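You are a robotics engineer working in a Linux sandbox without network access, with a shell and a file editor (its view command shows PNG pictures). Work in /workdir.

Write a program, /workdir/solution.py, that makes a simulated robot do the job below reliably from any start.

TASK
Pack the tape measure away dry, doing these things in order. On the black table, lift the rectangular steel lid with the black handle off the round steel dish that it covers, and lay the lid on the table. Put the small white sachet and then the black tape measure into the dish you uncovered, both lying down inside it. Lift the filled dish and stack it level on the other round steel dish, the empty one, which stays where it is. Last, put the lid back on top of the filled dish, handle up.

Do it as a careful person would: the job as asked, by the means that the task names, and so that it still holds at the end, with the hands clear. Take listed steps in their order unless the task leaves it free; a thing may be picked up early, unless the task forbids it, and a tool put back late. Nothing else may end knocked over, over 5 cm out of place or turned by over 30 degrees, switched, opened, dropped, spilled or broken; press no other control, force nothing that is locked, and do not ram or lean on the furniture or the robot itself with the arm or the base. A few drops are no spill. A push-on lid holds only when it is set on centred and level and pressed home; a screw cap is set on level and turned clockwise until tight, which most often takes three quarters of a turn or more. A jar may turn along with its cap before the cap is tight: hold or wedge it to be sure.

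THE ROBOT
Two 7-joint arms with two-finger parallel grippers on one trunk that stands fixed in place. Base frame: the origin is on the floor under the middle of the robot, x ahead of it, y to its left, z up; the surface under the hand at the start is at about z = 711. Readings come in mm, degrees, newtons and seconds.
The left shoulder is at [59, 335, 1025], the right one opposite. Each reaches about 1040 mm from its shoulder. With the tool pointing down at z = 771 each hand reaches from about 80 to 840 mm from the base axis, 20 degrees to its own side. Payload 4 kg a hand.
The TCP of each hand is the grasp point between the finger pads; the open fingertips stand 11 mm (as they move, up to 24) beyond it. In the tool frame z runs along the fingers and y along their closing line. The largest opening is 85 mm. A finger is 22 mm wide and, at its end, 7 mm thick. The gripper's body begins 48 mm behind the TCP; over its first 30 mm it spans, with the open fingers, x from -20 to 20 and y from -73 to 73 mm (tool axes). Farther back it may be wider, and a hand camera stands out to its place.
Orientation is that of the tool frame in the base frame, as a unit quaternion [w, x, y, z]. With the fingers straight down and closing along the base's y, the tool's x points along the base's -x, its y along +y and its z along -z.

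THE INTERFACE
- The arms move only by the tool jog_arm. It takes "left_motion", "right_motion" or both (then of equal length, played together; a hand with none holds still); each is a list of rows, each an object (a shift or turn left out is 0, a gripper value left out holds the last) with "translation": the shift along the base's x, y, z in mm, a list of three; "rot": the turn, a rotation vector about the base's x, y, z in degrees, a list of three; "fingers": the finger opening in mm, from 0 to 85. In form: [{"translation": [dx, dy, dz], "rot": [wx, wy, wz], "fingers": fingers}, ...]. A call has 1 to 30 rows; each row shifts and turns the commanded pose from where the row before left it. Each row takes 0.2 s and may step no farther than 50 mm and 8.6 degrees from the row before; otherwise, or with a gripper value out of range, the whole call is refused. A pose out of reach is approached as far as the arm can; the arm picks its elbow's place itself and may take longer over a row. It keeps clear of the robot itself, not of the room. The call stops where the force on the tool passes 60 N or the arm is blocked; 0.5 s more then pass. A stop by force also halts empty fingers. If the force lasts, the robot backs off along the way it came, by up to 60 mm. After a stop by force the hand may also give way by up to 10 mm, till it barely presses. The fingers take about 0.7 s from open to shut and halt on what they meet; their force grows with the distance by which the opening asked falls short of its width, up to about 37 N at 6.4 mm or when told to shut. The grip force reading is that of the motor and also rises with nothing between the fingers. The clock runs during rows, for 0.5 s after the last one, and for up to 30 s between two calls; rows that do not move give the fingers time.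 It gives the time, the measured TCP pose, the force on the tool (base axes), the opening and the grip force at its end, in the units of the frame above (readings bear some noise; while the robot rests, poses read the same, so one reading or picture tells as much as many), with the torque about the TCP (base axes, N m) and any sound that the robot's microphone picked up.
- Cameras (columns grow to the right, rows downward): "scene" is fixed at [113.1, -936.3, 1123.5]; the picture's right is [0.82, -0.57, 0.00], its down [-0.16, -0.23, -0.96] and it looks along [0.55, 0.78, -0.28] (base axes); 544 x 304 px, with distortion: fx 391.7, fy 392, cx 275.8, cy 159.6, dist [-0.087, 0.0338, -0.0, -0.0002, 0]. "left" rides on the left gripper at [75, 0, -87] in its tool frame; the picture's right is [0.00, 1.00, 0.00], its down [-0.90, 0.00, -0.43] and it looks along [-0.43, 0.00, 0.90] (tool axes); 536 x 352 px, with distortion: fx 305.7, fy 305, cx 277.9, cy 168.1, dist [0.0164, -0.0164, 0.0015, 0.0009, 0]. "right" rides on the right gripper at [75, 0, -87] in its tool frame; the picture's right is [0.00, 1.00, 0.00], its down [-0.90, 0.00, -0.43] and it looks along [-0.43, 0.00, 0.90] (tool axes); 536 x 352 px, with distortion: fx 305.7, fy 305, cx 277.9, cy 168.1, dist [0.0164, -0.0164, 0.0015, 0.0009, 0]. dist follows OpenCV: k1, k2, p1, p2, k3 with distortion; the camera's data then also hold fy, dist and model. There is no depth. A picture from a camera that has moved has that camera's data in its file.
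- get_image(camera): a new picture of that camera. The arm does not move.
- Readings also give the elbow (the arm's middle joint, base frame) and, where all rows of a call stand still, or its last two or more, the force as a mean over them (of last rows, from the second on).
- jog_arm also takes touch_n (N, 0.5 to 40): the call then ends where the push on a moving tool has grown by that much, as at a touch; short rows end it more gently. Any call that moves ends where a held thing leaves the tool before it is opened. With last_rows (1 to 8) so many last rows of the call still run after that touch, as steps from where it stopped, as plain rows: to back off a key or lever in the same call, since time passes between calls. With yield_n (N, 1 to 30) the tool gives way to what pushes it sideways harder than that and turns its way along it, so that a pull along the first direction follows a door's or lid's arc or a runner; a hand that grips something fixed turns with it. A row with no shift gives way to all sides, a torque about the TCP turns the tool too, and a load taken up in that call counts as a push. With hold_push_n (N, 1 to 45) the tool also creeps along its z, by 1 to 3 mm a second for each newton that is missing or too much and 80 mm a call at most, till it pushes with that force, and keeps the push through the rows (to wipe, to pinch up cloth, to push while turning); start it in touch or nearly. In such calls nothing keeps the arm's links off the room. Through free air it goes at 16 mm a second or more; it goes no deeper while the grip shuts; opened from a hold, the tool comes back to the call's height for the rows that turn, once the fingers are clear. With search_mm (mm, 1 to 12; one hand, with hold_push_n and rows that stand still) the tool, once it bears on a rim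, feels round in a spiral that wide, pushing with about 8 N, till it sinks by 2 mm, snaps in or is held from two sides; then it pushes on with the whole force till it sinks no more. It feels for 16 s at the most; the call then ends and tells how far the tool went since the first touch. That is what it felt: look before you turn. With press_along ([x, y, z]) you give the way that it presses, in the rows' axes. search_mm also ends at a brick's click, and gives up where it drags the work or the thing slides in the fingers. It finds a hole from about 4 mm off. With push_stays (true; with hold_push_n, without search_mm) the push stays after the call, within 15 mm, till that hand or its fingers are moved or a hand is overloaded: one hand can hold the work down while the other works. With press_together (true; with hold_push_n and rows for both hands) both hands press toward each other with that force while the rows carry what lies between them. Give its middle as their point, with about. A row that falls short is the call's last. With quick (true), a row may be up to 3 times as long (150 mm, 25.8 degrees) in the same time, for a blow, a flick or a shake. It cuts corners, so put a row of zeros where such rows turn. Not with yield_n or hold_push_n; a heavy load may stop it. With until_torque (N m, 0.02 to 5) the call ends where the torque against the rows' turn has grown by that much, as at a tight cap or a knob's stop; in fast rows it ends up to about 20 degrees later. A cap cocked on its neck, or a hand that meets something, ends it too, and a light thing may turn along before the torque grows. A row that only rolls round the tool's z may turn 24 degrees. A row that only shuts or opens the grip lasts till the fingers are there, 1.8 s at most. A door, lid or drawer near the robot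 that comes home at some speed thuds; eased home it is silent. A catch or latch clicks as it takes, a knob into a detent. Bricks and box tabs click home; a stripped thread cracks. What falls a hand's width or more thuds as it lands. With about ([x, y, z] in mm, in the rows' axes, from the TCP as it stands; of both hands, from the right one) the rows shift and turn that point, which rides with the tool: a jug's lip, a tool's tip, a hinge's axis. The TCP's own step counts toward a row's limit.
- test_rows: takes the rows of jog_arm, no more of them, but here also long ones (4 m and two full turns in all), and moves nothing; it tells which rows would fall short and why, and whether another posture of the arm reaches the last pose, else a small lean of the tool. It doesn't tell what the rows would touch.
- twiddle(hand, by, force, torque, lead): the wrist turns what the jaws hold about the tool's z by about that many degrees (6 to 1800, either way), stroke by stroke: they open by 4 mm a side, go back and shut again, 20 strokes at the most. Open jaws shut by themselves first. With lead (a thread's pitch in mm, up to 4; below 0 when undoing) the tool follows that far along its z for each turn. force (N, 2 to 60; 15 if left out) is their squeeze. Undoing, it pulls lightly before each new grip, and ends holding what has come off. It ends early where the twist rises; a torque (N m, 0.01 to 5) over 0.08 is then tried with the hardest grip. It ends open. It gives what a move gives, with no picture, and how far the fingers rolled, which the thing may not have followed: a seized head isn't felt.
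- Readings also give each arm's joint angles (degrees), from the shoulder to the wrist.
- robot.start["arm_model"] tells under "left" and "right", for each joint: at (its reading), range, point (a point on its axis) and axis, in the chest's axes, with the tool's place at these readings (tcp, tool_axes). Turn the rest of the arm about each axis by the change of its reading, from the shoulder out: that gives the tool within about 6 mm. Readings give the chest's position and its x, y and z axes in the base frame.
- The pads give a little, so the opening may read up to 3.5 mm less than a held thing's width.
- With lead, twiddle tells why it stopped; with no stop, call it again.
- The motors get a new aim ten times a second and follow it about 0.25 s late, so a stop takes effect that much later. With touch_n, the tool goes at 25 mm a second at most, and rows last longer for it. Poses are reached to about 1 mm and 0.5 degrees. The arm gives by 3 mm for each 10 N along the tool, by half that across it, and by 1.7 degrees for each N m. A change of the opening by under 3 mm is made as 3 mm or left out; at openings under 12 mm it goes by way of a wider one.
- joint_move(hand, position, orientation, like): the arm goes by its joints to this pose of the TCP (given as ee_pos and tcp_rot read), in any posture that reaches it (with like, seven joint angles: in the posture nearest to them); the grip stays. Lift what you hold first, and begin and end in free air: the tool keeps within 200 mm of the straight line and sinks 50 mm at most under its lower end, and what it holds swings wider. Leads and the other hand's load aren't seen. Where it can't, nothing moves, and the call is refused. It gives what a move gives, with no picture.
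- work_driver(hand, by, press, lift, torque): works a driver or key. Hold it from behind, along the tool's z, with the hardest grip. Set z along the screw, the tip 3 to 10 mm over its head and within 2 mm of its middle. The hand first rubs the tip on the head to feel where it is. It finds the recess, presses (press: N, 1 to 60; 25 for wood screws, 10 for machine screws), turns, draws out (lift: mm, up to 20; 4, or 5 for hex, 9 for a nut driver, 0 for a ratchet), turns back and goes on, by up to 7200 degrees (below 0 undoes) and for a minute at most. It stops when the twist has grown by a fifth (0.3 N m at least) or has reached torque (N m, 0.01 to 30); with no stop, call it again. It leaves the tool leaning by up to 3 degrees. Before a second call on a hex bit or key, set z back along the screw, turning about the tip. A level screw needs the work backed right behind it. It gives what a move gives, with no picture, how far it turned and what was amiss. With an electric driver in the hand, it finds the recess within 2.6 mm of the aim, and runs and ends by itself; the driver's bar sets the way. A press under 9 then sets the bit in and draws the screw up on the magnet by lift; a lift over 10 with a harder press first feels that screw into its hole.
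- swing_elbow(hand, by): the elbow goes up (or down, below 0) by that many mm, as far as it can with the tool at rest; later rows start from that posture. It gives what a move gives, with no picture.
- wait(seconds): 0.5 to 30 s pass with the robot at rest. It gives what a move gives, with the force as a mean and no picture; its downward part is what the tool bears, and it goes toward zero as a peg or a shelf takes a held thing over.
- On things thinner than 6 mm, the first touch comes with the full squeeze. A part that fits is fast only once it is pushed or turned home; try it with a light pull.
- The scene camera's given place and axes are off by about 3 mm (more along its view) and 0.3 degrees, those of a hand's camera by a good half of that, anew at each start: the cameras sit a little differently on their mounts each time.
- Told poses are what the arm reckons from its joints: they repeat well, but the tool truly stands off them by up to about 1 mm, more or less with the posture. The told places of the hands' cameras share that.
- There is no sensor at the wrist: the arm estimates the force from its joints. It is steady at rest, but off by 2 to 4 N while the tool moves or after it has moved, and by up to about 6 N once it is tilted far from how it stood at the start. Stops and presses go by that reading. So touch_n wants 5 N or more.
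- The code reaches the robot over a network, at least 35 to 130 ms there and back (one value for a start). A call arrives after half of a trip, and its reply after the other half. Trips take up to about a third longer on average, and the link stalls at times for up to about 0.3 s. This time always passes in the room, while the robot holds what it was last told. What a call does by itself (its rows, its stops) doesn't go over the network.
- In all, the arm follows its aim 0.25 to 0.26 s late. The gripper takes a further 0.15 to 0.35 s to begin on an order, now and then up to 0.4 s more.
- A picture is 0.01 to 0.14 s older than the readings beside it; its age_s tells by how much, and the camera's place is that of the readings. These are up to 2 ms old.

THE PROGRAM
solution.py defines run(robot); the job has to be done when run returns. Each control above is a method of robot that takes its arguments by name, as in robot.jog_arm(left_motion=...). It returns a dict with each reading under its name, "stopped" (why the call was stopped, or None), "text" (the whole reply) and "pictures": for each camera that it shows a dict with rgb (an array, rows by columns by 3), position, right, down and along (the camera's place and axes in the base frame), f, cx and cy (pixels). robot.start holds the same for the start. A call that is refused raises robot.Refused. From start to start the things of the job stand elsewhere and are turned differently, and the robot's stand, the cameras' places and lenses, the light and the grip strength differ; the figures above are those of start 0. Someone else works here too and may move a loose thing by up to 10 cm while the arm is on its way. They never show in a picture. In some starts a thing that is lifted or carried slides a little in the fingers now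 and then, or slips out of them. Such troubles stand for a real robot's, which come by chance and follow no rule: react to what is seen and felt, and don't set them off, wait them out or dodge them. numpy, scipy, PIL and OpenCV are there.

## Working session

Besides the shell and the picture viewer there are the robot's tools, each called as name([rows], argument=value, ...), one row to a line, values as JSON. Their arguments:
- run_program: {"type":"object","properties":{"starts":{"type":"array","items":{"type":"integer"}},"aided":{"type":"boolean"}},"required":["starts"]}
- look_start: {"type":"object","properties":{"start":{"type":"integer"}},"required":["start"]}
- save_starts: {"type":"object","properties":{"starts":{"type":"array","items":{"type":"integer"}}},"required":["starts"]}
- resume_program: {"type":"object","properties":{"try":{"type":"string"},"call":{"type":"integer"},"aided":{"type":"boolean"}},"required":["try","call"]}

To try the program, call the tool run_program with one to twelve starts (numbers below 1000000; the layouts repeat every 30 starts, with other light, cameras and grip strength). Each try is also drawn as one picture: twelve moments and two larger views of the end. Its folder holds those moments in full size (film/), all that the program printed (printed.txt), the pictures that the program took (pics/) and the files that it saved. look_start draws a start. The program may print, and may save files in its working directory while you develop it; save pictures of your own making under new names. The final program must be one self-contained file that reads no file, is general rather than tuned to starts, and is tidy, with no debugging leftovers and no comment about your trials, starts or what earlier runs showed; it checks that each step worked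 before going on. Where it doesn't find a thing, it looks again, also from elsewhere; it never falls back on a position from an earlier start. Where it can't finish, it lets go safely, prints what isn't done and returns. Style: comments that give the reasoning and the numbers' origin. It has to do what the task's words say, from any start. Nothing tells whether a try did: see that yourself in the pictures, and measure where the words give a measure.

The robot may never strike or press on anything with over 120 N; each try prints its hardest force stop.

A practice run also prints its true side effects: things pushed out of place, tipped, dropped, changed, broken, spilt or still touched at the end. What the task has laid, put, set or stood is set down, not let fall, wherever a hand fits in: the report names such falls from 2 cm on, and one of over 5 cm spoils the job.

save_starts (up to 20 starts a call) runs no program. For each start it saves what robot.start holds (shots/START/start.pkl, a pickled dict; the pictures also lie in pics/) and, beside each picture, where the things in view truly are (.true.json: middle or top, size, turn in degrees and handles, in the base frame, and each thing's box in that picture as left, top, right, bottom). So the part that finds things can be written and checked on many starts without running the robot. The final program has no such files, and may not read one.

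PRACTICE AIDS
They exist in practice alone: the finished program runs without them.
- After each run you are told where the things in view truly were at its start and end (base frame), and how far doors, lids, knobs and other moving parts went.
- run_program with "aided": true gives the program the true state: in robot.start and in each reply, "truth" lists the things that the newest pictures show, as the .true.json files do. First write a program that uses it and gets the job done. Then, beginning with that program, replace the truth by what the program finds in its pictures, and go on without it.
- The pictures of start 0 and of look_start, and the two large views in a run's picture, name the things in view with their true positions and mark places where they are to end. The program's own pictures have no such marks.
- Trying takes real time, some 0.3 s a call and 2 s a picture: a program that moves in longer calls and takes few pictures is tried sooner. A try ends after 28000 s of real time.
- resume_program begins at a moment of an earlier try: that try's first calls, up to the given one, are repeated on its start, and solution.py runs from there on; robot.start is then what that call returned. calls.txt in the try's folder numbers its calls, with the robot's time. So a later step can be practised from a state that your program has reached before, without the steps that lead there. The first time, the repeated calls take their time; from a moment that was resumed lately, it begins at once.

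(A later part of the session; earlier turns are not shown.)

View /workdir/dev/v.png

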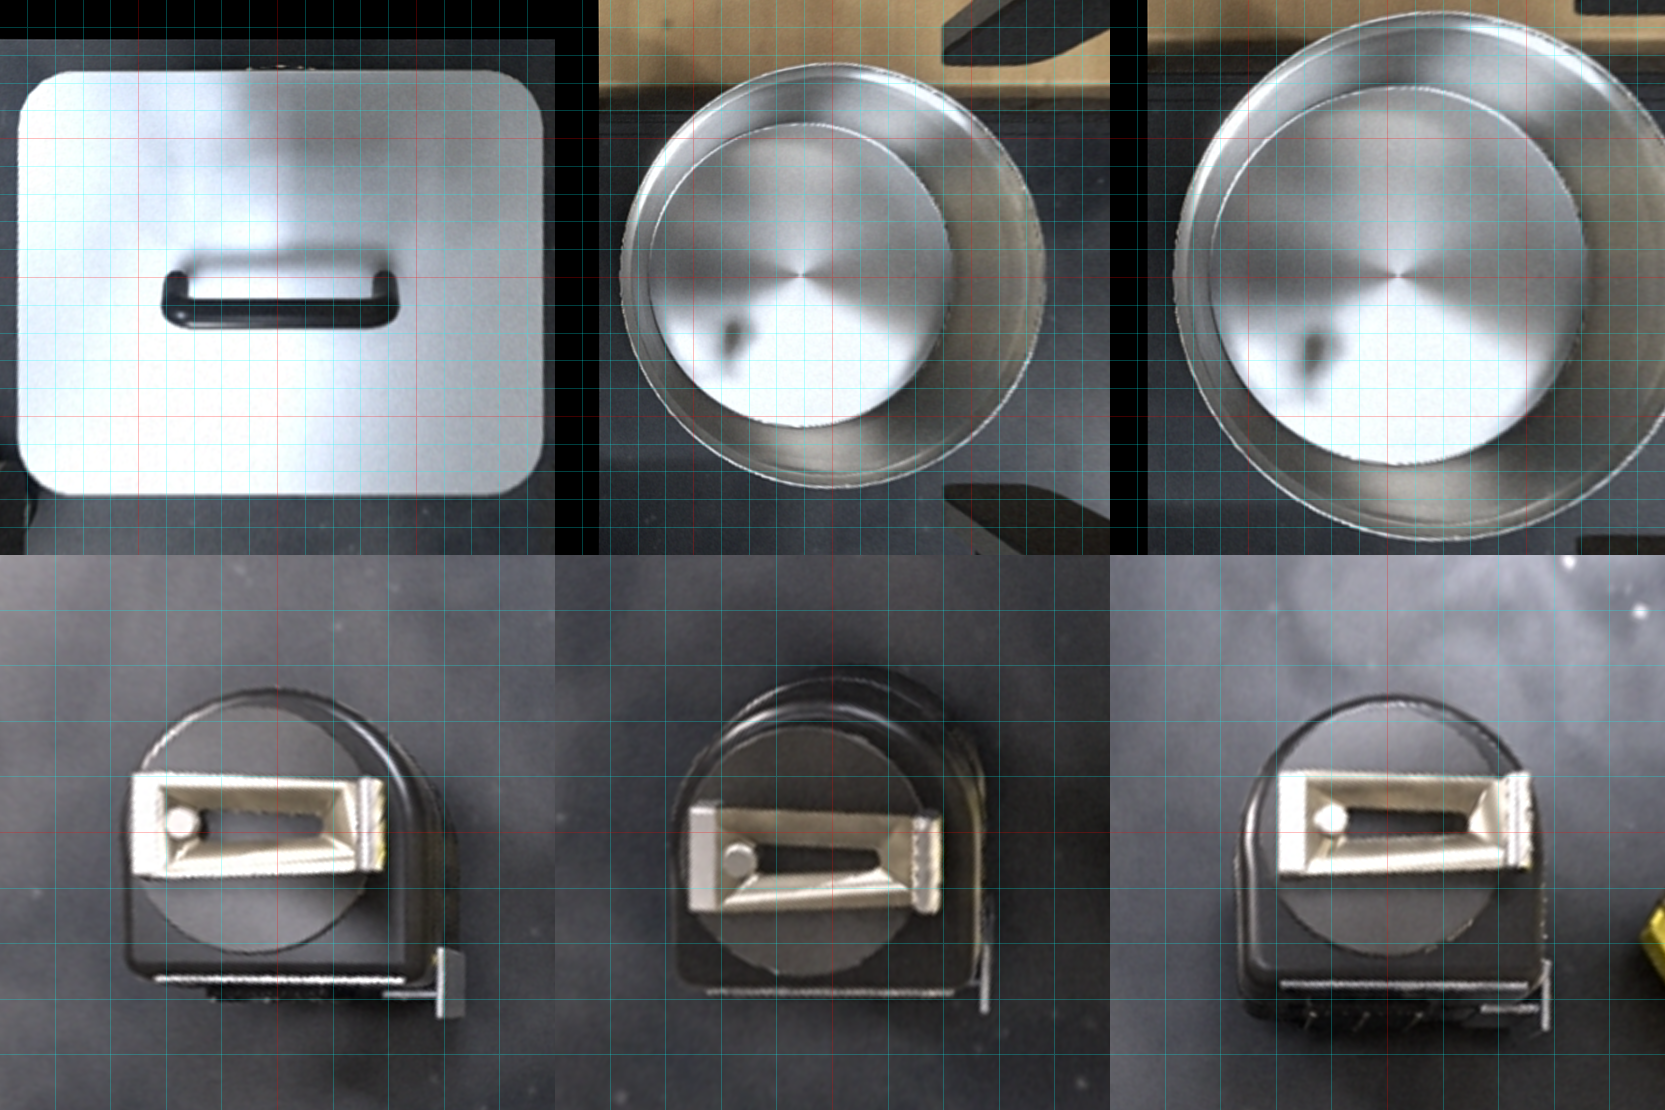

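```bash
cd /workdir; cat > dev/mot0.py <<'E'
import numpy as np, pickle, cv2
from scipy.spatial.transform import Rotation as Ro
DOWN=np.diag([1.,-1,-1])
def rot(h,pitch=0,roll=0):
    return Ro.from_euler('z',h,degrees=True).as_matrix()@DOWN@Ro.from_euler('YX',[pitch,roll],degrees=True).as_matrix()
def wrap(a,m=360): return (a+m/2)%m-m/2
def tip(w):
    s=-0.087+w/114.3
    return 11+13/13.8*57.15*(np.sqrt(1-s*s)-np.cos(np.radians(41)))
LOG=[]
class Hand:
    def __init__(s,robot,name,sh):
        s.robot,s.name,s.sh=robot,name,sh
        s.h=-180. if name=='left' else 180.
        m=robot.start['arm_model'][name]
        s.shoulder=np.array(m['point'][1])+robot.start['chest position']
    @property
    def r(s): return s.sh['r']
    @property
    def p(s): return np.array(s.r[s.name+'_ee_pos'])
    @property
    def R(s):
        q=s.r[s.name+'_tcp_rot']; return Ro.from_quat([*q[1:],q[0]]).as_matrix()
    @property
    def pose(s):
        a=Ro.from_matrix(s.R@DOWN).as_euler('ZYX',degrees=True)
        s.h+=wrap(a[0]-s.h)
        return np.array([*s.p,s.h,-a[1],a[2]])
    def rows(s,poses,step=45,turn=8):
        out=[]; a=s.pose
        for b in poses:
            b=np.array(b,float)
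            n=int(max(1,np.ceil(np.linalg.norm(b[:3]-a[:3])/step),np.ceil(np.abs(b[3:]-a[3:]).sum()/turn)))
            for i in range(n):
                u,v=a+(b-a)*i/n,a+(b-a)*(i+1)/n
                out.append(dict(translation=(v[:3]-u[:3]).tolist(),rot=Ro.from_matrix(rot(*v[3:])@rot(*u[3:]).T).as_rotvec(degrees=True).tolist()))
            a=b
        return out
    def jog(s,rows,**k):
        s.sh['r']=s.robot.jog_arm(**{s.name+'_motion':rows},**k); s.pose
        r=s.r; n=s.name
        print(n,'t',r['time'],np.round(s.pose,1).tolist(),'F',r[n+'_force'],'T',r[n+'_ft_torque'],'w',r[n+'_width'],r[n+'_grasp_force'],'q',np.round(r[n+'_joint angles']).astype(int).tolist(),r['stopped'],[l for l in r['text'].split('\n') if 'sound' in l or 'heard' in l])
        return r
    def go(s,*poses,fingers=None,step=45,turn=8,**k):
        rows=s.rows(poses,step,turn)
        if fingers is not None: rows[0]['fingers']=float(fingers)
        while rows:
            r=s.jog(rows[:20],**k); rows=rows[20:]
            if r['stopped']: break
        return r
    def by(s,dz,**k): return s.go(s.pose+[0,0,dz,0,0,0],**k)
    def grip(s,w): return s.jog([dict(fingers=float(w))])
    def pic(s,name,cam=None):
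        r=s.robot.get_image(camera=cam or s.name); c=list(r['pictures'].values())[0]
        LOG.append(dict(name=name,cam=c,truth=r.get('truth'),p=s.p,R=s.R,w=s.r[s.name+'_width'])); pickle.dump(LOG,open('log.pkl','wb'))
        return r
def show(r,names=('parts bath lid','steel parts dish','tape measure','desiccant sachet')):
    for t in r['truth']:
        if t['name'] in names: print('     ',t['name'],t['centre'],t['yaw'],t['tilt'],t['foot_top_z'])
E
cat dev/mot0.py - > solution.py <<'E'
def run(robot):
    sh={'r':robot.start}; L,Rr=Hand(robot,'left',sh),Hand(robot,'right',sh)
    th=robot.start['truth']
    g=lambda n:[t for t in th if t['name']==n]
    lid=np.array(g('parts bath lid')[0]['centre']); d2=max([np.array(t['centre']) for t in g('steel parts dish')],key=lambda c:np.linalg.norm(c-lid))
    tape=g('tape measure')[0]; sa=g('desiccant sachet')[0]
    Rr.go([450,-300,950,180,0,0],[450,-280,900,90,0,0])
    L.go([lid[0],lid[1],860,-90,0,0],fingers=40)
    L.go([lid[0],lid[1],793,-90,0,0],step=20)
    L.pic('lid open'); L.grip(0); show(L.pic('lid shut'))
    L.by(40,step=15); show(L.pic('lid up'))
    L.go([lid[0],lid[1],1000,-90,0,0])
    Rr.go([lid[0],lid[1]-130,900,90,100,0]) if 0 else None
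    L.go([lid[0],lid[1],1000,-90,-60,0]); show(L.pic('under','right'))
    Rr.go([lid[0],lid[1]-250,950,90,75,0]); Rr.pic('under2')
    Rr.go([450,-300,950,90,0,0])
    L.go([lid[0],lid[1],900,-90,0,0],[390,235,900,-90,0,0],[390,235,770,-90,0,0])
    L.by(-40,step=3,touch_n=6); show(L.pic('lid down')); L.grip(40); L.by(100); show(L.pic('lid free'))
    # sachet
    c=np.array(sa['centre']); h=wrap(sa['yaw']-90+10,90)-10; ph=32
    d=np.array([np.cos(np.radians(h)),np.sin(np.radians(h))]); o=tip(32)*np.sin(np.radians(ph))-11*np.cos(np.radians(ph))
    xy=c[:2]-d*o
    L.go([600,200,900,h,ph,0],[*xy,800,h,ph,0],fingers=56); L.pic('sachet')
    L.go([*xy,745,h,ph,0],step=20); L.by(-25,step=2,touch_n=5); L.pic('sachet touch')
    L.by(2.5); L.grip(20); show(L.pic('sachet shut')); L.by(60,step=15); show(L.pic('sachet up'))
    L.go([lid[0]-10,lid[1]+35,810,h,ph,0]); L.pic('over dish'); L.go([lid[0]-10,lid[1]+35,750,h,ph,0],step=20); L.by(-20,step=2,touch_n=5); L.by(3); L.grip(46); L.by(100); show(L.pic('sachet in'))
    L.go([500,330,950,-90,0,0])
    c=np.array(tape['centre']); h=wrap(tape['yaw']-90-20,180)+20
    Rr.go([*c[:2],820,h,0,0],fingers=74); Rr.go([*c[:2],738,h,0,0],step=20); Rr.pic('tape'); Rr.grip(0); Rr.by(70,step=15); show(Rr.pic('tape up'))
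    Rr.go([lid[0]+5,lid[1]-18,810,90,0,0]); Rr.pic('tape over');Rr.go([lid[0]+5,lid[1]-18,750,90,0,0],step=20); Rr.by(-20,step=2,touch_n=5); Rr.grip(64); Rr.by(100); show(Rr.pic('tape in'))
    Rr.go([450,-300,950,90,0,0])
    # dish by the rim on its +y side
    L.go([lid[0],lid[1]+75,830,0,0,10],fingers=28); L.pic('dish')
    print(L.R)
E
python3 - <<'E'
exec(open('dev/mot0.py').read())
print(np.round(rot(0,0,10),2)); print(np.round(rot(0,20,0),2)); R=rot(30,20,10); print(Ro.from_matrix(R@DOWN).as_euler('ZYX',degrees=True))
E
```

```text
[[ 1.    0.    0.  ]
 [ 0.   -0.98  0.17]
 [ 0.   -0.17 -0.98]]
[[ 0.94  0.    0.34]
 [ 0.   -1.    0.  ]
 [ 0.34  0.   -0.94]]
[ 30. -20.  10.]
```

```bash
cd /workdir; python3 - <<'E'
s=open('solution.py').read()
s=s[:s.index('    # dish by the rim')]+'''    # dish by the rim on its +y side
    def rimpose(c,z,depth,ro=10):
        sn,cs=np.sin(np.radians(ro)),np.cos(np.radians(ro)); b=tip(3)-depth
        return np.array([c[0],c[1]+74+b*sn,z+b*cs,0,0,-ro])
    P=rimpose(lid,753,14)
    L.go(P+[0,0,80,0,0,0],fingers=28); L.go(P,step=20); L.pic('dish'); L.grip(0); show(L.pic('dish shut'))
    L.by(60,step=10); show(L.pic('dish up')); L.pic('dish up','scene')
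    Q=rimpose(d2,753,14)
    L.go(Q+[0,0,60,0,0,0],step=20); show(L.pic('dish over'))
    L.by(-55,step=3,touch_n=6); show(L.pic('dish down')); L.pic('dish down','scene'); L.grip(14); show(L.pic('dish free')); L.by(100,step=15); show(L.pic('stack'))
    L.go([390,235,880,-90,0,0],fingers=40); L.go([390,235,751,-90,0,0],step=20); L.grip(0); L.by(100,step=20)
    L.go([d2[0],d2[1],850,-90,0,0]); L.pic('lid over'); L.by(-70,step=3,touch_n=6); show(L.pic('lid on')); L.grip(40); L.by(100); show(L.pic('end'))
'''
open('solution.py','w').write(s)
E
```

```text
(no output)
```

run_program(starts=[20], aided=true)

```text
start 20: the program ran to its end; ended at 118 s after 83 calls; force stops 0; side effects: parts bath lid was let fall 3 cm into its place; picture: runs/005_start20/film.png
truly, at the start (base frame, mm): parts bath lid middle [536.0, 63.0, 772.0], turned 90.0 degrees; black card table top [616.0, -66.0, 711.0], turned 90.0 degrees; desiccant sachet middle [891.0, 162.0, 713.0], turned 81.0 degrees; steel parts dish middle [536.0, 63.0, 732.0], turned 90.0 degrees; tape measure middle [465.0, -168.0, 728.0], turned -156.0 degrees; steel parts dish middle [603.0, 291.0, 732.0], turned 175.0 degrees; tape hook middle [442.0, -152.0, 725.0], slid to -0.0 (shut 0.0, open 210.0); tape lock slide middle [457.0, -141.0, 725.0], slid to 0.0 (shut 0.0, open 6.0); test supply middle [513.0, 540.0, 763.0], turned 90.0 degrees; square lock nut middle [329.0, -179.0, 724.0], turned to 180.0 degrees (shut 0.0, open 180.0); yellow square head middle [338.0, -190.0, 721.0], slid to -0.0 (shut -20.0, open 301.0); combination square middle [331.0, -40.0, 717.0], turned 76.0 degrees; mobile phone middle [631.0, -121.0, 716.0], turned 57.0 degrees; short bush bracket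 middle [327.0, -419.0, 780.0], turned to 0.0 degrees (shut 0.0, open 45.0); red test probe middle [750.0, 497.0, 722.0], turned -90.0 degrees; test supply plug middle [367.0, 670.0, 811.0], turned 90.0 degrees
truly, at the end (base frame, mm): parts bath lid middle [412.0, 242.0, 730.0], turned 91.0 degrees; black card table top [616.0, -66.0, 711.0], turned 90.0 degrees; desiccant sachet middle [597.0, 320.0, 753.0], turned 92.0 degrees; steel parts dish middle [604.0, 303.0, 754.0], turned 91.0 degrees; tape measure middle [601.0, 275.0, 758.0], turned 11.0 degrees; steel parts dish middle [603.0, 292.0, 732.0], turned 175.0 degrees; tape lock slide middle [603.0, 248.0, 750.0], slid to -0.0 (shut 0.0, open 6.0); short bush bracket middle [327.0, -419.0, 780.0], turned to 0.0 degrees (shut 0.0, open 45.0); blue bleed nipple cap middle [577.0, -470.0, 788.0], turned 99.0 degrees; yellow square head middle [338.0, -190.0, 721.0], slid to -0.0 (shut -20.0, open 301.0); combination square middle [331.0, -40.0, 717.0], turned 76.0 degrees; sway bar middle [768.0, -490.0, 757.0], turned 99.0 degrees; test supply middle [513.0, 540.0, 763.0], turned 90.0 degrees; mobile phone middle [631.0, -121.0, 716.0], turned 57.0 degrees; far sway bar arm middle [234.0, -544.0, 753.0], turned to -0.0 degrees (shut 0.0, open 25.0); loom connector middle [828.0, -320.0, 802.0], turned to -1.1 degrees (shut -15.0, open 60.0)
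truly, parts that move: tape hook slides from 0 (shut) to 210 (open) mm: -0 at the start, -0 to -0 on the way, -0 at the end; tape lock slide slides from 0 (shut) to 6 (open) mm: 0 at the start, 0 to 0 on the way, -0 at the end; square lock nut turns from 0 (shut) to 180 (open) degrees: 180 at the start, 180 to 180 on the way, 180 at the end; yellow square head slides from -20 (shut) to 301 (open) mm: -0 at the start, -0 to -0 on the way, -0 at the end; short bush bracket turns from 0 (shut) to 45 (open) degrees: 0 at the start, 0 to 0 on the way, 0 at the end; far sway bar arm turns from 0 (shut) to 25 (open) degrees: -0 at the start, -0 to -0 on the way, -0 at the end; loom connector turns from -15 (shut) to 60 (open) degrees: -1.1 at the start, -1.1 to -1.1 on the way, -1.1 at the end; loom tail turns from -50 (shut) to 50 (open) degrees: 0 at the start, 0 to 0 on the way, 0 at the end
1, -0.0, -10.3] F [0.7, -0.5, -1.3] T [0.14, 0.14, -0.07] w 14.0 0.0 q [-40, 77, -104, 74, -107, -100, 141] None []
      parts bath lid [390.0, 236.0, 730.0] 90.0 0 [711.0, 749.0]
      desiccant sachet [597.0, 320.0, 753.0] 92.0 12 [747.0, 759.0]
      steel parts dish [604.0, 303.0, 754.0] 91.0 12 [717.0, 792.0]
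      tape measure [601.0, 275.0, 758.0] 11.0 12 [735.0, 781.0]
      steel parts dish [603.0, 292.0, 732.0] 175.0 0 [711.0, 753.0]
left t 102.2 [389.9, 234.1, 878.8, -90.1, -0.1, 0.1] F [1.6, 0.7, 0.3] T [-0.05, 0.21, 0.01] w 40.0 0.0 q [-28, 80, -112, 118, -110, -104, 175] None []
left t 104.3 [389.9, 234.5, 751.0, -89.8, -0.1, -0.1] F [-0.4, -0.1, 2.3] T [0.16, 0.07, -0.17] w 40.0 0.0 q [-28, 94, -99, 125, -92, -99, 174] None []
left t 105.9 [390.0, 234.4, 751.2, -89.8, -0.2, 0.0] F [-0.7, 0.1, 2.1] T [0.13, -0.01, -0.17] w 8.8 20.5 q [-28, 94, -99, 125, -92, -99, 174] None []
left t 107.5 [390.0, 234.5, 851.9, -89.8, -0.2, 0.0] F [0.1, -0.2, -3.0] T [-0.17, -0.03, -0.04] w 8.8 20.8 q [-28, 82, -109, 120, -107, -102, 174] None []
left t 108.8 [414.8, 240.7, 851.2, -89.9, 0.2, -0.0] F [-1.1, -0.8, -0.6] T [0.03, -0.27, -0.1] w 8.8 20.2 q [-24, 93, -120, 117, -102, -117, 175] None []
left t 113.5 [412.7, 240.1, 796.0, -89.4, 0.1, -0.1] F [-0.4, 0.0, -0.3] T [-0.05, 0.06, -0.08] w 8.8 20.8 q [-25, 100, -116, 120, -94, -117, 176] None []
left t 115.1 [411.4, 240.4, 785.3, -89.5, -0.2, 0.2] F [-0.5, -1.0, -0.1] T [-0.03, -0.07, -0.14] w 8.8 21.2 q [-25, 102, -115, 121, -92, -118, 176] None []
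      parts bath lid [411.0, 242.0, 764.0] 90.0 0 [744.0, 783.0]
      desiccant sachet [597.0, 320.0, 753.0] 92.0 12 [747.0, 759.0]
      steel parts dish [604.0, 303.0, 754.0] 91.0 12 [717.0, 792.0]
      tape measure [601.0, 275.0, 758.0] 11.0 12 [735.0, 781.0]
      steel parts dish [603.0, 292.0, 732.0] 175.0 0 [711.0, 753.0]
left t 116.9 [411.5, 240.5, 785.5, -89.0, -0.2, 0.3] F [-0.2, -1.0, 1.7] T [-0.05, -0.07, -0.1] w 40.0 0.0 q [-25, 102, -115, 121, -92, -118, 175] None []
left t 118.1 [412.2, 239.7, 884.8, -89.5, 0.1, 0.2] F [-0.1, -0.5, -1.2] T [0.0, 0.1, -0.16] w 40.0 0.1 q [-25, 86, -120, 115, -107, -115, 175] None []
      parts bath lid [412.0, 242.0, 730.0] 91.0 0 [711.0, 749.0]
      desiccant sachet [597.0, 320.0, 753.0] 92.0 12 [747.0, 759.0]
      steel parts dish [604.0, 303.0, 754.0] 91.0 12 [717.0, 792.0]
      tape measure [601.0, 275.0, 758.0] 11.0 12 [735.0, 781.0]
      steel parts dish [603.0, 292.0, 732.0] 175.0 0 [711.0, 753.0]
```

```bash
cd /workdir; grep -v "dish \[603.0, 29[12].0, 732\|^ *tape measure \[465\|^ *desiccant sachet \[891\|dish \[536.0, 63.0, 732" runs/005_start20/printed.txt | sed 's/ None \[\]//' | cut -c1-190 | head -105
cat > dev/mont.py <<'E'
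import sys,pickle,cv2,numpy as np
def mont(ims,cols,name='dev/v.png',sc=1):
    H=max(i.shape[0] for i in ims);W=max(i.shape[1] for i in ims)
    ims=[np.pad(i,((0,H-i.shape[0]),(0,W-i.shape[1]),(0,0))) for i in ims]
    while len(ims)%cols: ims.append(np.zeros_like(ims[0]))
    m=np.vstack([np.hstack(ims[i:i+cols]) for i in range(0,len(ims),cols)])
    if sc!=1: m=cv2.resize(m,None,fx=sc,fy=sc,interpolation=cv2.INTER_AREA if sc<1 else cv2.INTER_CUBIC)
    cv2.imwrite(name,m[:,:,::-1])
def lab(im,t):
    im=np.ascontiguousarray(im).copy(); cv2.putText(im,str(t),(4,16),0,.55,(255,255,0),1,cv2.LINE_AA); return im
if __name__=='__main__':
    log=pickle.load(open(sys.argv[1]+'/log.pkl','rb'))
    sel=[int(a) for a in sys.argv[3:]] or range(len(log))
    mont([lab(log[i]['cam']['rgb'],f"{i} {log[i]['name']}") for i in sel],int(sys.argv[2]))
    print([(i,l['name']) for i,l in enumerate(log)])
E
python3 dev/mont.py runs/005_start20 3 1 3 4 7 8 10 12 14 15 17 18 20
```

```text
right t 4.0 [449.8, -279.8, 899.8, 89.7, -0.1, 0.1] F [1.5, 1.0, 0.4] T [-0.35, 0.19, 0.3] w 85.2 0.0 q [-4, 23, -15, 109, 8, 50, 75]
left t 7.0 [536.8, 62.9, 859.4, -89.7, -0.3, 0.0] F [-0.3, 0.7, 0.1] T [-0.01, -0.09, -0.06] w 40.0 0.1 q [14, 46, -28, 80, 23, 61, 44]
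left t 8.5 [535.4, 63.2, 793.3, -90.4, 0.1, 0.1] F [-1.0, -1.2, 1.4] T [0.25, -0.13, -0.02] w 40.0 0.0 q [15, 50, -26, 84, 26, 52, 42]
left t 10.4 [535.6, 63.2, 793.4, -90.4, 0.3, 0.0] F [-0.2, -1.0, 0.9] T [-0.09, -0.06, 0.06] w 8.8 21.1 q [14, 51, -26, 83, 25, 52, 42]
      parts bath lid [536.0, 63.0, 772.0] 90.0 0 [753.0, 791.0]
left t 11.8 [535.7, 63.6, 833.2, -90.4, 0.2, -0.1] F [1.0, 0.3, -2.1] T [-0.12, 0.11, -0.18] w 8.8 21.0 q [14, 47, -28, 82, 24, 57, 44]
      parts bath lid [536.0, 64.0, 812.0] 90.0 0 [793.0, 831.0]
left t 13.4 [535.2, 63.3, 999.9, -89.8, -0.0, -0.2] F [-0.2, 0.1, -2.4] T [0.08, -0.08, -0.15] w 8.8 20.8 q [14, 38, -30, 66, 18, 81, 48]
left t 16.8 [535.6, 63.7, 999.7, -90.0, -50.8, 0.5] F [2.3, -0.8, -3.0] T [0.13, 0.16, 0.15] w 8.8 20.5 q [57, 67, 49, 29, 2, 118, 68]
      parts bath lid [536.0, 80.0, 987.0] 90.0 51 [903.0, 1070.0]
right t 19.6 [536.4, -187.8, 949.6, 90.9, 75.1, -0.9] F [2.8, -1.1, 0.9] T [-0.18, -0.11, 0.43] w 85.2 0.0 q [-44, 61, -44, 94, -40, 62, 130]
right t 22.4 [450.2, -299.6, 950.6, 89.8, -0.1, -0.2] F [1.0, 2.4, -0.6] T [-0.4, 0.14, 0.13] w 85.2 0.0 q [-11, 18, -20, 104, 8, 58, 78]
left t 26.3 [389.6, 235.6, 770.0, -90.2, -0.3, 0.3] F [-0.4, -1.1, -0.8] T [0.02, 0.08, -0.01] w 8.8 21.0 q [35, 36, 26, 127, -36, 25, 110]
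left t 28.7 [389.9, 235.5, 751.6, -90.0, -0.2, 0.2] F [-0.3, -0.8, -1.4] T [-0.06, 0.1, -0.07] w 8.8 21.2 q [32, 38, 22, 127, -39, 21, 112] stopped in row 9 (left hand): the force on the too
      parts bath lid [390.0, 236.0, 730.0] 90.0 0 [711.0, 749.0]
left t 30.2 [390.1, 235.2, 751.4, -90.0, -0.2, 0.3] F [-0.1, -0.6, 0.6] T [-0.06, 0.04, -0.06] w 40.0 0.1 q [32, 38, 22, 127, -39, 21, 112]
left t 31.5 [390.0, 235.4, 851.6, -90.0, 0.1, 0.4] F [0.7, -0.3, -1.7] T [0.05, 0.2, -0.11] w 40.0 0.1 q [44, 25, 38, 123, -24, 39, 99]
      parts bath lid [390.0, 236.0, 730.0] 90.0 0 [711.0, 749.0]
left t 36.3 [806.0, 172.8, 827.7, -8.9, 31.8, -0.2] F [0.9, -1.1, 1.0] T [0.2, 0.13, 0.11] w 56.0 0.1 q [34, 60, 45, 72, -64, 37, 37]
left t 37.4 [888.8, 161.9, 799.8, -9.0, 31.8, -0.3] F [-1.6, -0.6, 0.7] T [0.21, -0.16, -0.1] w 56.0 0.0 q [26, 73, 48, 45, -59, 46, 22]
left t 38.7 [888.3, 162.4, 743.8, -9.2, 32.1, 0.2] F [0.2, -0.7, 2.1] T [0.08, 0.11, 0.01] w 56.0 0.0 q [26, 77, 47, 46, -63, 41, 24]
left t 41.1 [888.4, 161.9, 733.5, -9.2, 32.0, 0.1] F [0.3, -1.3, 2.8] T [0.15, 0.16, -0.09] w 56.0 0.4 q [26, 78, 47, 46, -62, 40, 25] stopped in row 9 (left hand): the force on the tool cha
left t 42.1 [888.1, 162.4, 735.7, -9.2, 32.0, 0.1] F [0.0, -0.6, 0.5] T [0.11, -0.1, -0.17] w 56.0 0.1 q [26, 78, 47, 46, -62, 40, 25]
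left t 43.5 [887.3, 161.5, 737.0, -9.2, 32.1, 0.0] F [-0.2, -0.8, 1.5] T [-0.06, 0.04, -0.24] w 32.0 20.7 q [26, 78, 46, 46, -62, 40, 25]
      parts bath lid [390.0, 236.0, 730.0] 90.0 0 [711.0, 749.0]
left t 45.3 [887.5, 162.1, 796.7, -9.2, 32.1, 0.2] F [1.2, -0.4, -0.5] T [0.15, 0.04, -0.31] w 32.0 21.4 q [27, 73, 48, 46, -59, 45, 22]
      parts bath lid [390.0, 236.0, 730.0] 90.0 0 [711.0, 749.0]
left t 48.3 [525.5, 98.6, 810.2, -8.6, 32.0, 0.2] F [0.7, -0.4, 0.6] T [0.12, 0.19, -0.09] w 32.0 21.0 q [65, 43, 44, 123, -117, 15, 86]
left t 49.8 [526.6, 97.5, 750.7, -8.9, 32.3, -0.0] F [-1.0, 0.1, 3.9] T [-0.02, 0.16, -0.19] w 32.0 20.6 q [67, 56, 49, 123, -131, 27, 93]
left t 51.0 [526.3, 97.7, 750.8, -9.0, 32.2, -0.1] F [0.0, -0.5, 1.1] T [0.0, 0.18, -0.12] w 32.0 21.0 q [67, 56, 49, 124, -130, 27, 93] stopped in row 3 (left hand): the force on the tool c
left t 51.8 [526.3, 97.5, 754.1, -9.0, 32.2, -0.1] F [-1.2, -0.8, -1.2] T [-0.03, -0.19, 0.03] w 32.0 20.9 q [67, 55, 49, 124, -130, 27, 93]
left t 53.1 [526.6, 96.9, 754.2, -9.0, 32.2, -0.3] F [-0.4, -2.7, 0.0] T [0.0, -0.13, -0.02] w 45.6 0.2 q [67, 55, 49, 124, -130, 27, 93]
left t 54.8 [526.6, 97.0, 853.6, -9.3, 32.0, -0.1] F [-0.4, -0.4, 2.2] T [0.2, 0.15, -0.24] w 46.0 0.1 q [49, 31, 21, 121, -105, -2, 81]
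      parts bath lid [390.0, 236.0, 730.0] 90.0 0 [711.0, 749.0]
      desiccant sachet [530.0, 99.0, 727.0] 82.0 0 [725.0, 729.0]
      steel parts dish [536.0, 66.0, 732.0] 91.0 0 [711.0, 753.0]
left t 59.0 [506.3, 268.7, 924.2, -68.1, 8.5, -0.1] F [0.3, -0.8, 1.5] T [0.07, 0.2, -0.15] w 46.0 0.0 q [-30, 88, -127, 100, -98, -118, 175]
right t 63.7 [464.4, -167.9, 819.5, -65.8, -0.0, -0.2] F [1.1, 0.3, -1.1] T [-0.26, 0.11, 0.13] w 74.0 0.1 q [34, 35, 17, 107, -15, 41, -74]
right t 65.3 [464.4, -167.5, 737.9, -65.9, -0.0, 0.3] F [-0.7, 0.1, 0.0] T [-0.12, 0.02, 0.15] w 74.4 0.1 q [30, 44, 13, 109, -19, 28, -70]
right t 67.2 [464.4, -167.4, 738.3, -65.9, -0.0, 0.3] F [-0.8, 0.4, 0.3] T [-0.14, 0.13, 0.09] w 56.0 20.5 q [30, 44, 13, 109, -19, 28, -70]
right t 68.8 [464.1, -167.8, 808.6, -65.9, -0.0, 0.3] F [2.4, 1.9, -1.8] T [-0.51, 0.09, 0.08] w 56.0 21.0 q [33, 36, 17, 108, -16, 38, -73]
      parts bath lid [390.0, 236.0, 730.0] 90.0 0 [711.0, 749.0]
      desiccant sachet [530.0, 99.0, 727.0] 82.0 0 [725.0, 729.0]
      steel parts dish [536.0, 66.0, 732.0] 91.0 0 [711.0, 753.0]
      tape measure [464.0, -168.0, 798.0] -156.0 0 [781.0, 814.0]
right t 73.8 [540.6, 44.1, 810.8, 89.8, 0.2, -0.2] F [-0.1, 1.1, -2.5] T [-0.32, -0.08, 0.11] w 56.0 21.0 q [28, 55, -22, 67, 21, 62, 39]
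right t 75.4 [540.3, 46.8, 752.3, 89.9, 0.2, 0.0] F [-0.2, 1.7, 3.2] T [-0.24, 0.24, 0.31] w 56.0 21.0 q [28, 60, -21, 68, 22, 56, 38]
right t 76.7 [540.4, 46.8, 752.3, 90.0, 0.2, 0.1] F [0.3, 2.5, 0.3] T [-0.2, 0.22, 0.3] w 56.0 20.7 q [28, 60, -21, 68, 22, 56, 38] stopped in row 3 (right hand): the force on the tool chang
right t 77.9 [541.1, 45.2, 752.3, 90.0, -0.2, -0.2] F [1.8, 1.4, -1.5] T [-0.22, 0.36, 0.24] w 64.4 0.2 q [28, 60, -21, 68, 22, 56, 38]
right t 79.2 [540.8, 45.1, 852.2, 90.0, -0.2, 0.0] F [1.5, 0.5, -2.5] T [-0.13, 0.25, 0.3] w 64.4 0.0 q [28, 53, -23, 64, 20, 67, 40]
      parts bath lid [390.0, 236.0, 730.0] 90.0 0 [711.0, 749.0]
      desiccant sachet [530.0, 98.0, 727.0] 82.0 0 [725.0, 729.0]
      steel parts dish [536.0, 66.0, 732.0] 91.0 0 [711.0, 753.0]
      tape measure [541.0, 46.0, 742.0] 0.0 0 [725.0, 758.0]
right t 81.9 [450.0, -299.9, 950.3, 90.0, -0.1, -0.1] F [1.2, 1.3, -0.9] T [-0.37, 0.16, 0.19] w 64.4 0.0 q [-17, 20, -28, 104, 11, 59, 75]
left t 84.7 [535.8, 139.5, 841.9, 0.0, -0.0, -9.9] F [-1.0, 3.0, 1.3] T [-0.39, -0.07, 0.09] w 27.9 0.0 q [-21, 82, -99, 92, -102, -90, 107]
left t 86.2 [535.4, 138.0, 763.2, -0.1, 0.0, -9.9] F [0.3, 0.2, 1.1] T [-0.07, -0.03, -0.14] w 27.9 0.1 q [-21, 88, -93, 95, -95, -84, 106]
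left t 87.7 [536.1, 138.5, 763.8, -0.1, 0.1, -10.3] F [0.0, 1.0, 1.5] T [-0.18, -0.12, -0.1] w 6.8 20.7 q [-21, 88, -94, 95, -95, -84, 107]
      parts bath lid [390.0, 236.0, 730.0] 90.0 0 [711.0, 749.0]
      desiccant sachet [530.0, 98.0, 728.0] 82.0 0 [725.0, 730.0]
      steel parts dish [536.0, 65.0, 732.0] 91.0 0 [711.0, 753.0]
      tape measure [541.0, 46.0, 742.0] 0.0 0 [725.0, 758.0]
left t 89.7 [536.0, 138.4, 824.0, -0.1, 0.0, -9.6] F [0.6, 0.1, -4.6] T [0.12, 0.25, -0.22] w 8.8 20.9 q [-20, 83, -98, 93, -100, -88, 107]
      parts bath lid [390.0, 236.0, 730.0] 90.0 0 [711.0, 749.0]
      desiccant sachet [529.0, 101.0, 759.0] 91.0 34 [748.0, 770.0]
      steel parts dish [536.0, 85.0, 754.0] 91.0 34 [694.0, 814.0]
      tape measure [534.0, 57.0, 747.0] 10.0 34 [715.0, 778.0]
left t 93.0 [602.8, 366.7, 822.8, 0.1, -0.1, -10.4] F [0.1, -3.0, -2.6] T [0.48, 0.02, -0.07] w 6.4 20.7 q [-42, 86, -100, 80, -100, -94, 140]
      parts bath lid [390.0, 236.0, 730.0] 90.0 0 [711.0, 749.0]
      desiccant sachet [596.0, 320.0, 762.0] 91.0 23 [754.0, 771.0]
      steel parts dish [604.0, 304.0, 761.0] 91.0 23 [711.0, 810.0]
      tape measure [602.0, 275.0, 759.0] 11.0 23 [731.0, 787.0]
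left t 94.8 [603.4, 366.8, 813.6, 0.1, -0.1, -10.3] F [-0.9, -0.6, -2.9] T [0.11, -0.12, 0.12] w 5.6 20.7 q [-42, 86, -100, 81, -100, -94, 139] stopped in row 5 (left hand): the force on the
      parts bath lid [390.0, 236.0, 730.0] 90.0 0 [711.0, 749.0]
      desiccant sachet [597.0, 316.0, 758.0] 91.0 17 [751.0, 765.0]
      steel parts dish [604.0, 300.0, 757.0] 91.0 17 [715.0, 800.0]
      tape measure [602.0, 271.0, 759.0] 11.0 17 [733.0, 784.0]
left t 96.7 [603.3, 367.7, 814.2, 0.1, -0.0, -10.2] F [-1.1, 2.2, 0.6] T [0.06, -0.16, -0.02] w 14.4 1.6 q [-42, 86, -100, 81, -100, -94, 140]
      parts bath lid [390.0, 236.0, 730.0] 90.0 0 [711.0, 749.0]
      desiccant sachet [597.0, 319.0, 753.0] 91.0 13 [747.0, 760.0]
      steel parts dish [604.0, 302.0, 755.0] 91.0 13 [715.0, 794.0]
      tape measure [601.0, 274.0, 758.0] 11.0 13 [734.0, 782.0]
left t 98.9 [603.3, 367.0, 914.6, 0.1, -0.0, -10.3] F [0.7, -0.5, -1.3] T [0.14, 0.14, -0.07] w 14.0 0.0 q [-40, 77, -104, 74, -107, -100, 141]
      parts bath lid [390.0, 236.0, 730.0] 90.0 0 [711.0, 749.0]
      desiccant sachet [597.0, 320.0, 753.0] 92.0 12 [747.0, 759.0]
      steel parts dish [604.0, 303.0, 754.0] 91.0 12 [717.0, 792.0]
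      tape measure [601.0, 275.0, 758.0] 11.0 12 [735.0, 781.0]
left t 102.2 [389.9, 234.1, 878.8, -90.1, -0.1, 0.1] F [1.6, 0.7, 0.3] T [-0.05, 0.21, 0.01] w 40.0 0.0 q [-28, 80, -112, 118, -110, -104, 175]
left t 104.3 [389.9, 234.5, 751.0, -89.8, -0.1, -0.1] F [-0.4, -0.1, 2.3] T [0.16, 0.07, -0.17] w 40.0 0.0 q [-28, 94, -99, 125, -92, -99, 174]
left t 105.9 [390.0, 234.4, 751.2, -89.8, -0.2, 0.0] F [-0.7, 0.1, 2.1] T [0.13, -0.01, -0.17] w 8.8 20.5 q [-28, 94, -99, 125, -92, -99, 174]
left t 107.5 [390.0, 234.5, 851.9, -89.8, -0.2, 0.0] F [0.1, -0.2, -3.0] T [-0.17, -0.03, -0.04] w 8.8 20.8 q [-28, 82, -109, 120, -107, -102, 174]
left t 108.8 [414.8, 240.7, 851.2, -89.9, 0.2, -0.0] F [-1.1, -0.8, -0.6] T [0.03, -0.27, -0.1] w 8.8 20.2 q [-24, 93, -120, 117, -102, -117, 175]
left t 113.5 [412.7, 240.1, 796.0, -89.4, 0.1, -0.1] F [-0.4, 0.0, -0.3] T [-0.05, 0.06, -0.08] w 8.8 20.8 q [-25, 100, -116, 120, -94, -117, 176]
left t 115.1 [411.4, 240.4, 785.3, -89.5, -0.2, 0.2] F [-0.5, -1.0, -0.1] T [-0.03, -0.07, -0.14] w 8.8 21.2 q [-25, 102, -115, 121, -92, -118, 176]
      parts bath lid [411.0, 242.0, 764.0] 90.0 0 [744.0, 783.0]
      desiccant sachet [597.0, 320.0, 753.0] 92.0 12 [747.0, 759.0]
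      steel parts dish [604.0, 303.0, 754.0] 91.0 12 [717.0, 792.0]
      tape measure [601.0, 275.0, 758.0] 11.0 12 [735.0, 781.0]
left t 116.9 [411.5, 240.5, 785.5, -89.0, -0.2, 0.3] F [-0.2, -1.0, 1.7] T [-0.05, -0.07, -0.1] w 40.0 0.0 q [-25, 102, -115, 121, -92, -118, 175]
left t 118.1 [412.2, 239.7, 884.8, -89.5, 0.1, 0.2] F [-0.1, -0.5, -1.2] T [0.0, 0.1, -0.16] w 40.0 0.1 q [-25, 86, -120, 115, -107, -115, 175]
      parts bath lid [412.0, 242.0, 730.0] 91.0 0 [711.0, 749.0]
      desiccant sachet [597.0, 320.0, 753.0] 92.0 12 [747.0, 759.0]
      steel parts dish [604.0, 303.0, 754.0] 91.0 12 [717.0, 792.0]
      tape measure [601.0, 275.0, 758.0] 11.0 12 [735.0, 781.0]
[(0, 'lid open'), (1, 'lid shut'), (2, 'lid up'), (3, 'under'), (4, 'under2'), (5, 'lid down'), (6, 'lid free'), (7, 'sachet'), (8, 'sachet touch'), (9, 'sachet shut'), (10, 'sachet up'), (11, 'over dish'), (12, 'sachet in'), (13, 'tape'), (14, 'tape up'), (15, 'tape over'), (16, 'tape in'), (17, 'dish'), (18, 'dish shut'), (19, 'dish up'), (20, 'dish up'), (21, 'dish over'), (22, 'dish down'), (23, 'dish down'), (24, 'dish free'), (25, 'stack'), (26, 'lid over'), (27, 'lid on'), (28, 'end')]
```

View /workdir/dev/v.png

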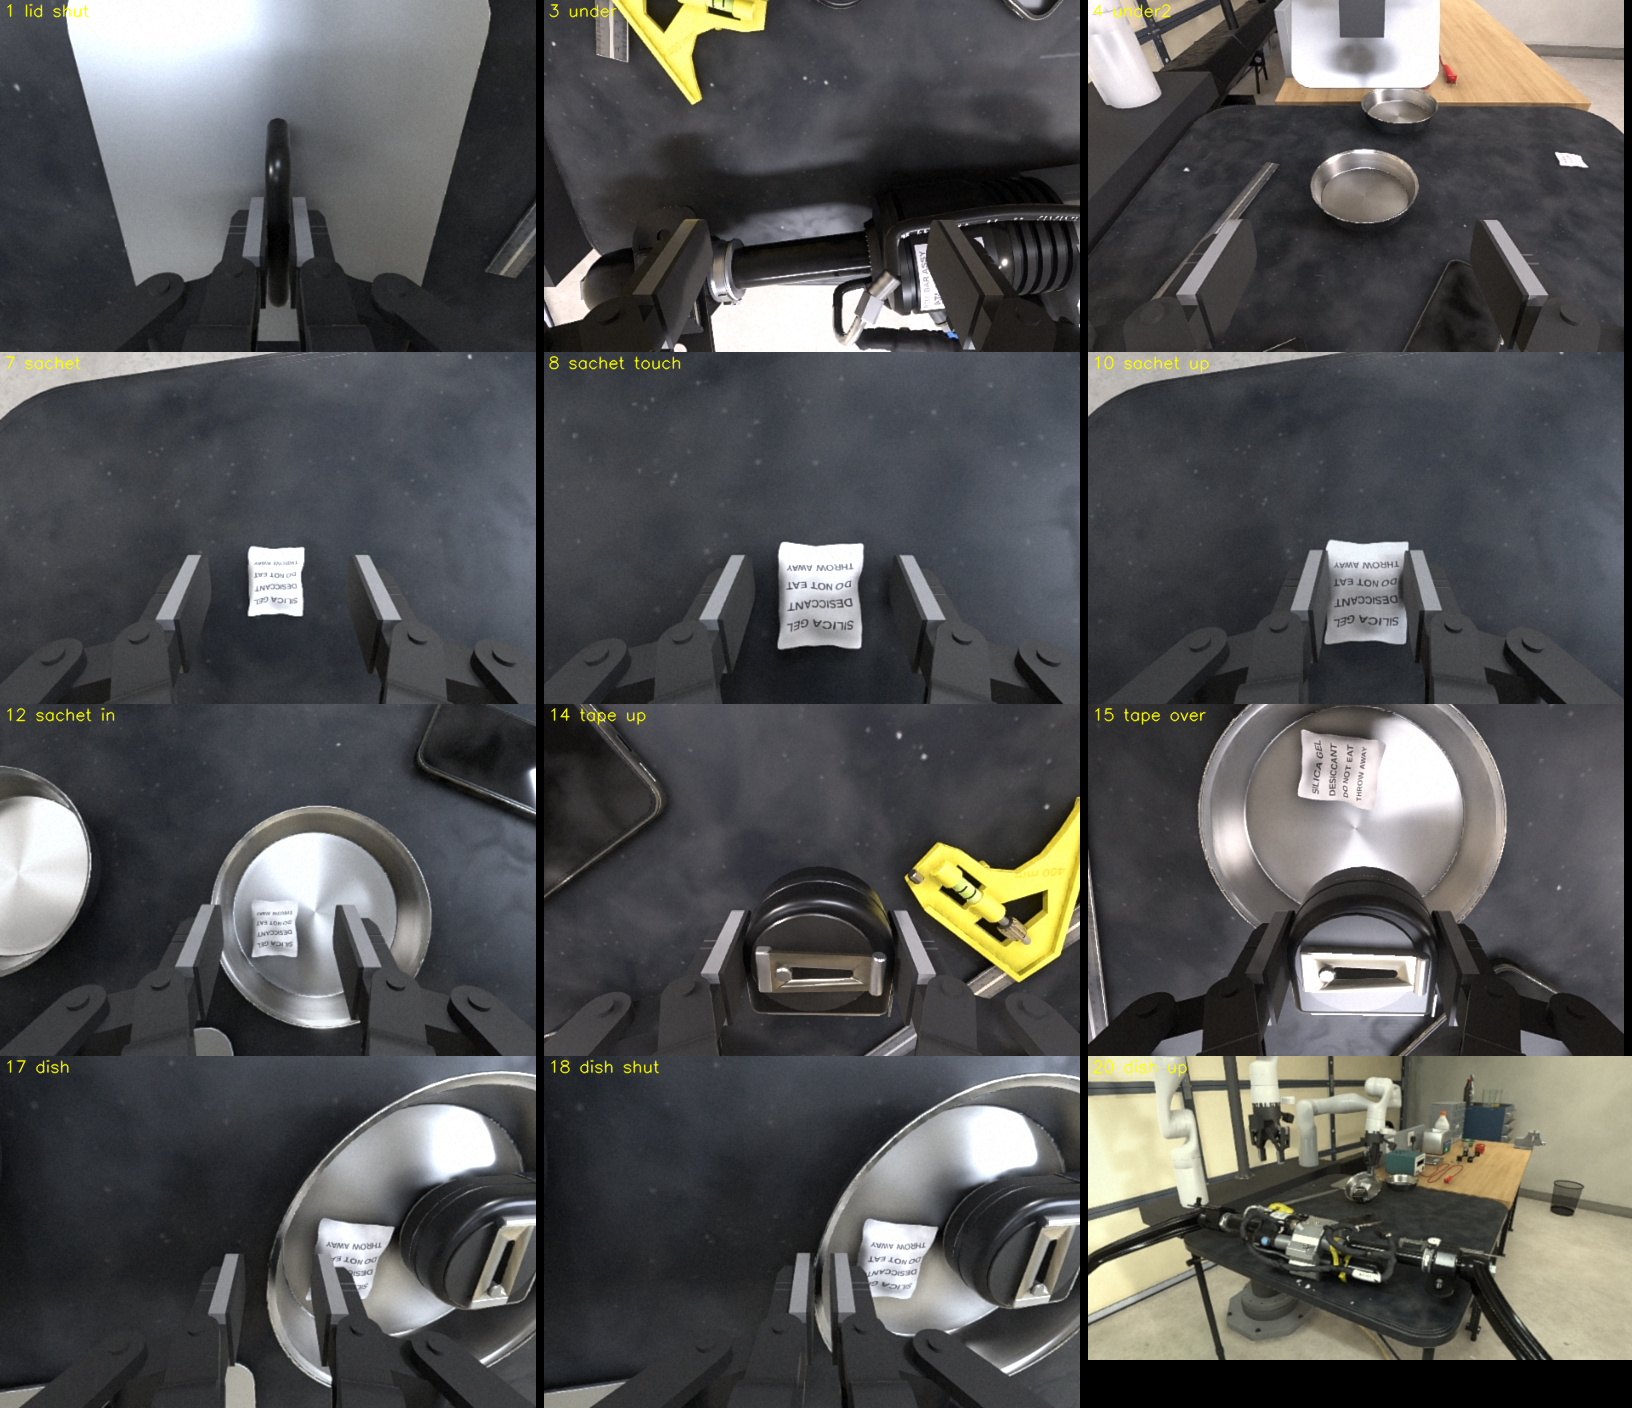

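```bash
cd /workdir; cat >> dev/mot0.py <<'E'
def posture(hand,pose):
    R=rot(*pose[3:]); d=np.array(pose[:3])-309.5*R[:,2]-np.array([60,330*(1 if hand.name=='left' else -1),1024.7])
    a,b=420.8,314.4; D=np.linalg.norm(d); Dc=min(D,a+b-.01)
    al=np.degrees(np.arctan2(d[1],d[0]))
    j4=180-np.degrees(np.arccos((a*a+b*b-Dc*Dc)/(2*a*b)))
    j2=90-np.degrees(np.arcsin(d[2]/D)+np.arccos((a*a+Dc*Dc-b*b)/(2*a*Dc)))
    e=Ro.from_matrix(Ro.from_euler('ZY',[al,j2+j4],degrees=True).as_matrix().T@R).as_euler('ZYZ',degrees=True)
    s=1 if hand.name=='left' else -1
    return np.array([-s*al,j2,0,j4,s*e[0],e[1],s*wrap(e[2]-180)]),D
def jm(hand,pose):
    q,D=posture(hand,pose); x=Ro.from_matrix(rot(*pose[3:])).as_quat()
    hand.sh['r']=r=hand.robot.joint_move(hand=hand.name,position=[float(v) for v in pose[:3]],orientation=[float(x[3]),*map(float,x[:3])],like=q.tolist())
    hand.h=pose[3]
    print('jm t',r['time'],np.round(hand.pose,1).tolist(),'like',np.round(q).tolist(),'got',np.round(r[hand.name+'_joint angles']).tolist(),r['stopped'])
E
grep -n "" runs/005_start20/calls.txt | sed -n 50,58p
cat dev/mot0.py - > solution.py <<'E'
def run(robot):
    print(robot.start.keys())
    if 'arm_model' not in robot.start: robot.start['arm_model']={k:{'point':[[0,0,0]]*3} for k in('left','right')}
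    sh={'r':robot.start}; L,Rr=Hand(robot,'left',sh),Hand(robot,'right',sh)
    d1=np.array([536,66.]); d2=np.array([603,291.])
    def rimpose(c,z,depth,h=0,ro=22):
        sn,cs=np.sin(np.radians(ro)),np.cos(np.radians(ro)); b=tip(3)-depth; r=73+b*sn
        return np.array([c[0]-r*np.sin(np.radians(h)),c[1]+r*np.cos(np.radians(h)),z+b*cs,h,0,-ro])
    def w():
        r=robot.wait(seconds=1); print('  mean',r['left_force'],r['left_ft_torque'])
    def dishes(r):
        for t in r['truth']:
            if t['name'] in ('steel parts dish','tape measure'): print('     ',t['name'],t['centre'],t['yaw'],t['tilt'],t['foot_top_z'])
    P=rimpose(d1,753,26,-30)
    jm(L,P+[0,0,150,0,0,0])
    ax=rot(*P[3:])[:,2]
    L.go(P-np.r_[ax*50,0,0,0],fingers=24); w(); L.go(P-np.r_[ax*10,0,0,0],step=15); L.go(P+np.r_[ax*8,0,0,0],step=2,touch_n=5); dishes(L.pic('dish')); L.go(P)
    L.grip(0); dishes(L.pic('dish shut'))
    L.by(55,step=8); w(); dishes(L.pic('dish up'))
    Q=rimpose(d2,753,26,-30)
    L.go(Q+[0,0,55,0,0,0],step=20); dishes(L.pic('dish over'))
    L.by(-55,step=2,touch_n=6); dishes(L.pic('dish down')); L.grip(16); dishes(L.pic('dish free')); L.go(L.pose-np.r_[ax*60,0,0,0],step=10); dishes(L.pic('stack'))
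    L.by(80)
    jm(L,[390,235,900,-90,0,0]); L.go([390,235,800,-90,0,0],fingers=40); L.go([390,235,751,-90,0,0],step=20); L.grip(0); L.by(100,step=20)
    L.go([d2[0],d2[1],850,-90,0,0]); L.pic('lid over'); L.by(-70,step=3,touch_n=6); show(L.pic('lid on')); L.grip(40); L.by(100); show(L.pic('end'))
    jm(L,[500,400,1000,-90,0,0])
    jm(Rr,[560,0,950,90,30,0]); Rr.go([600,130,790,90,70,0]); Rr.pic('side')
E
```

```text
50:50 76.7 s jog_arm
51:51 77.9 s jog_arm
52:52 79.2 s jog_arm
53:53 79.3 s get_image
54:54 81.9 s jog_arm
55:55 84.7 s jog_arm
56:56 86.2 s jog_arm
57:57 86.3 s get_image
58:58 87.7 s jog_arm
```

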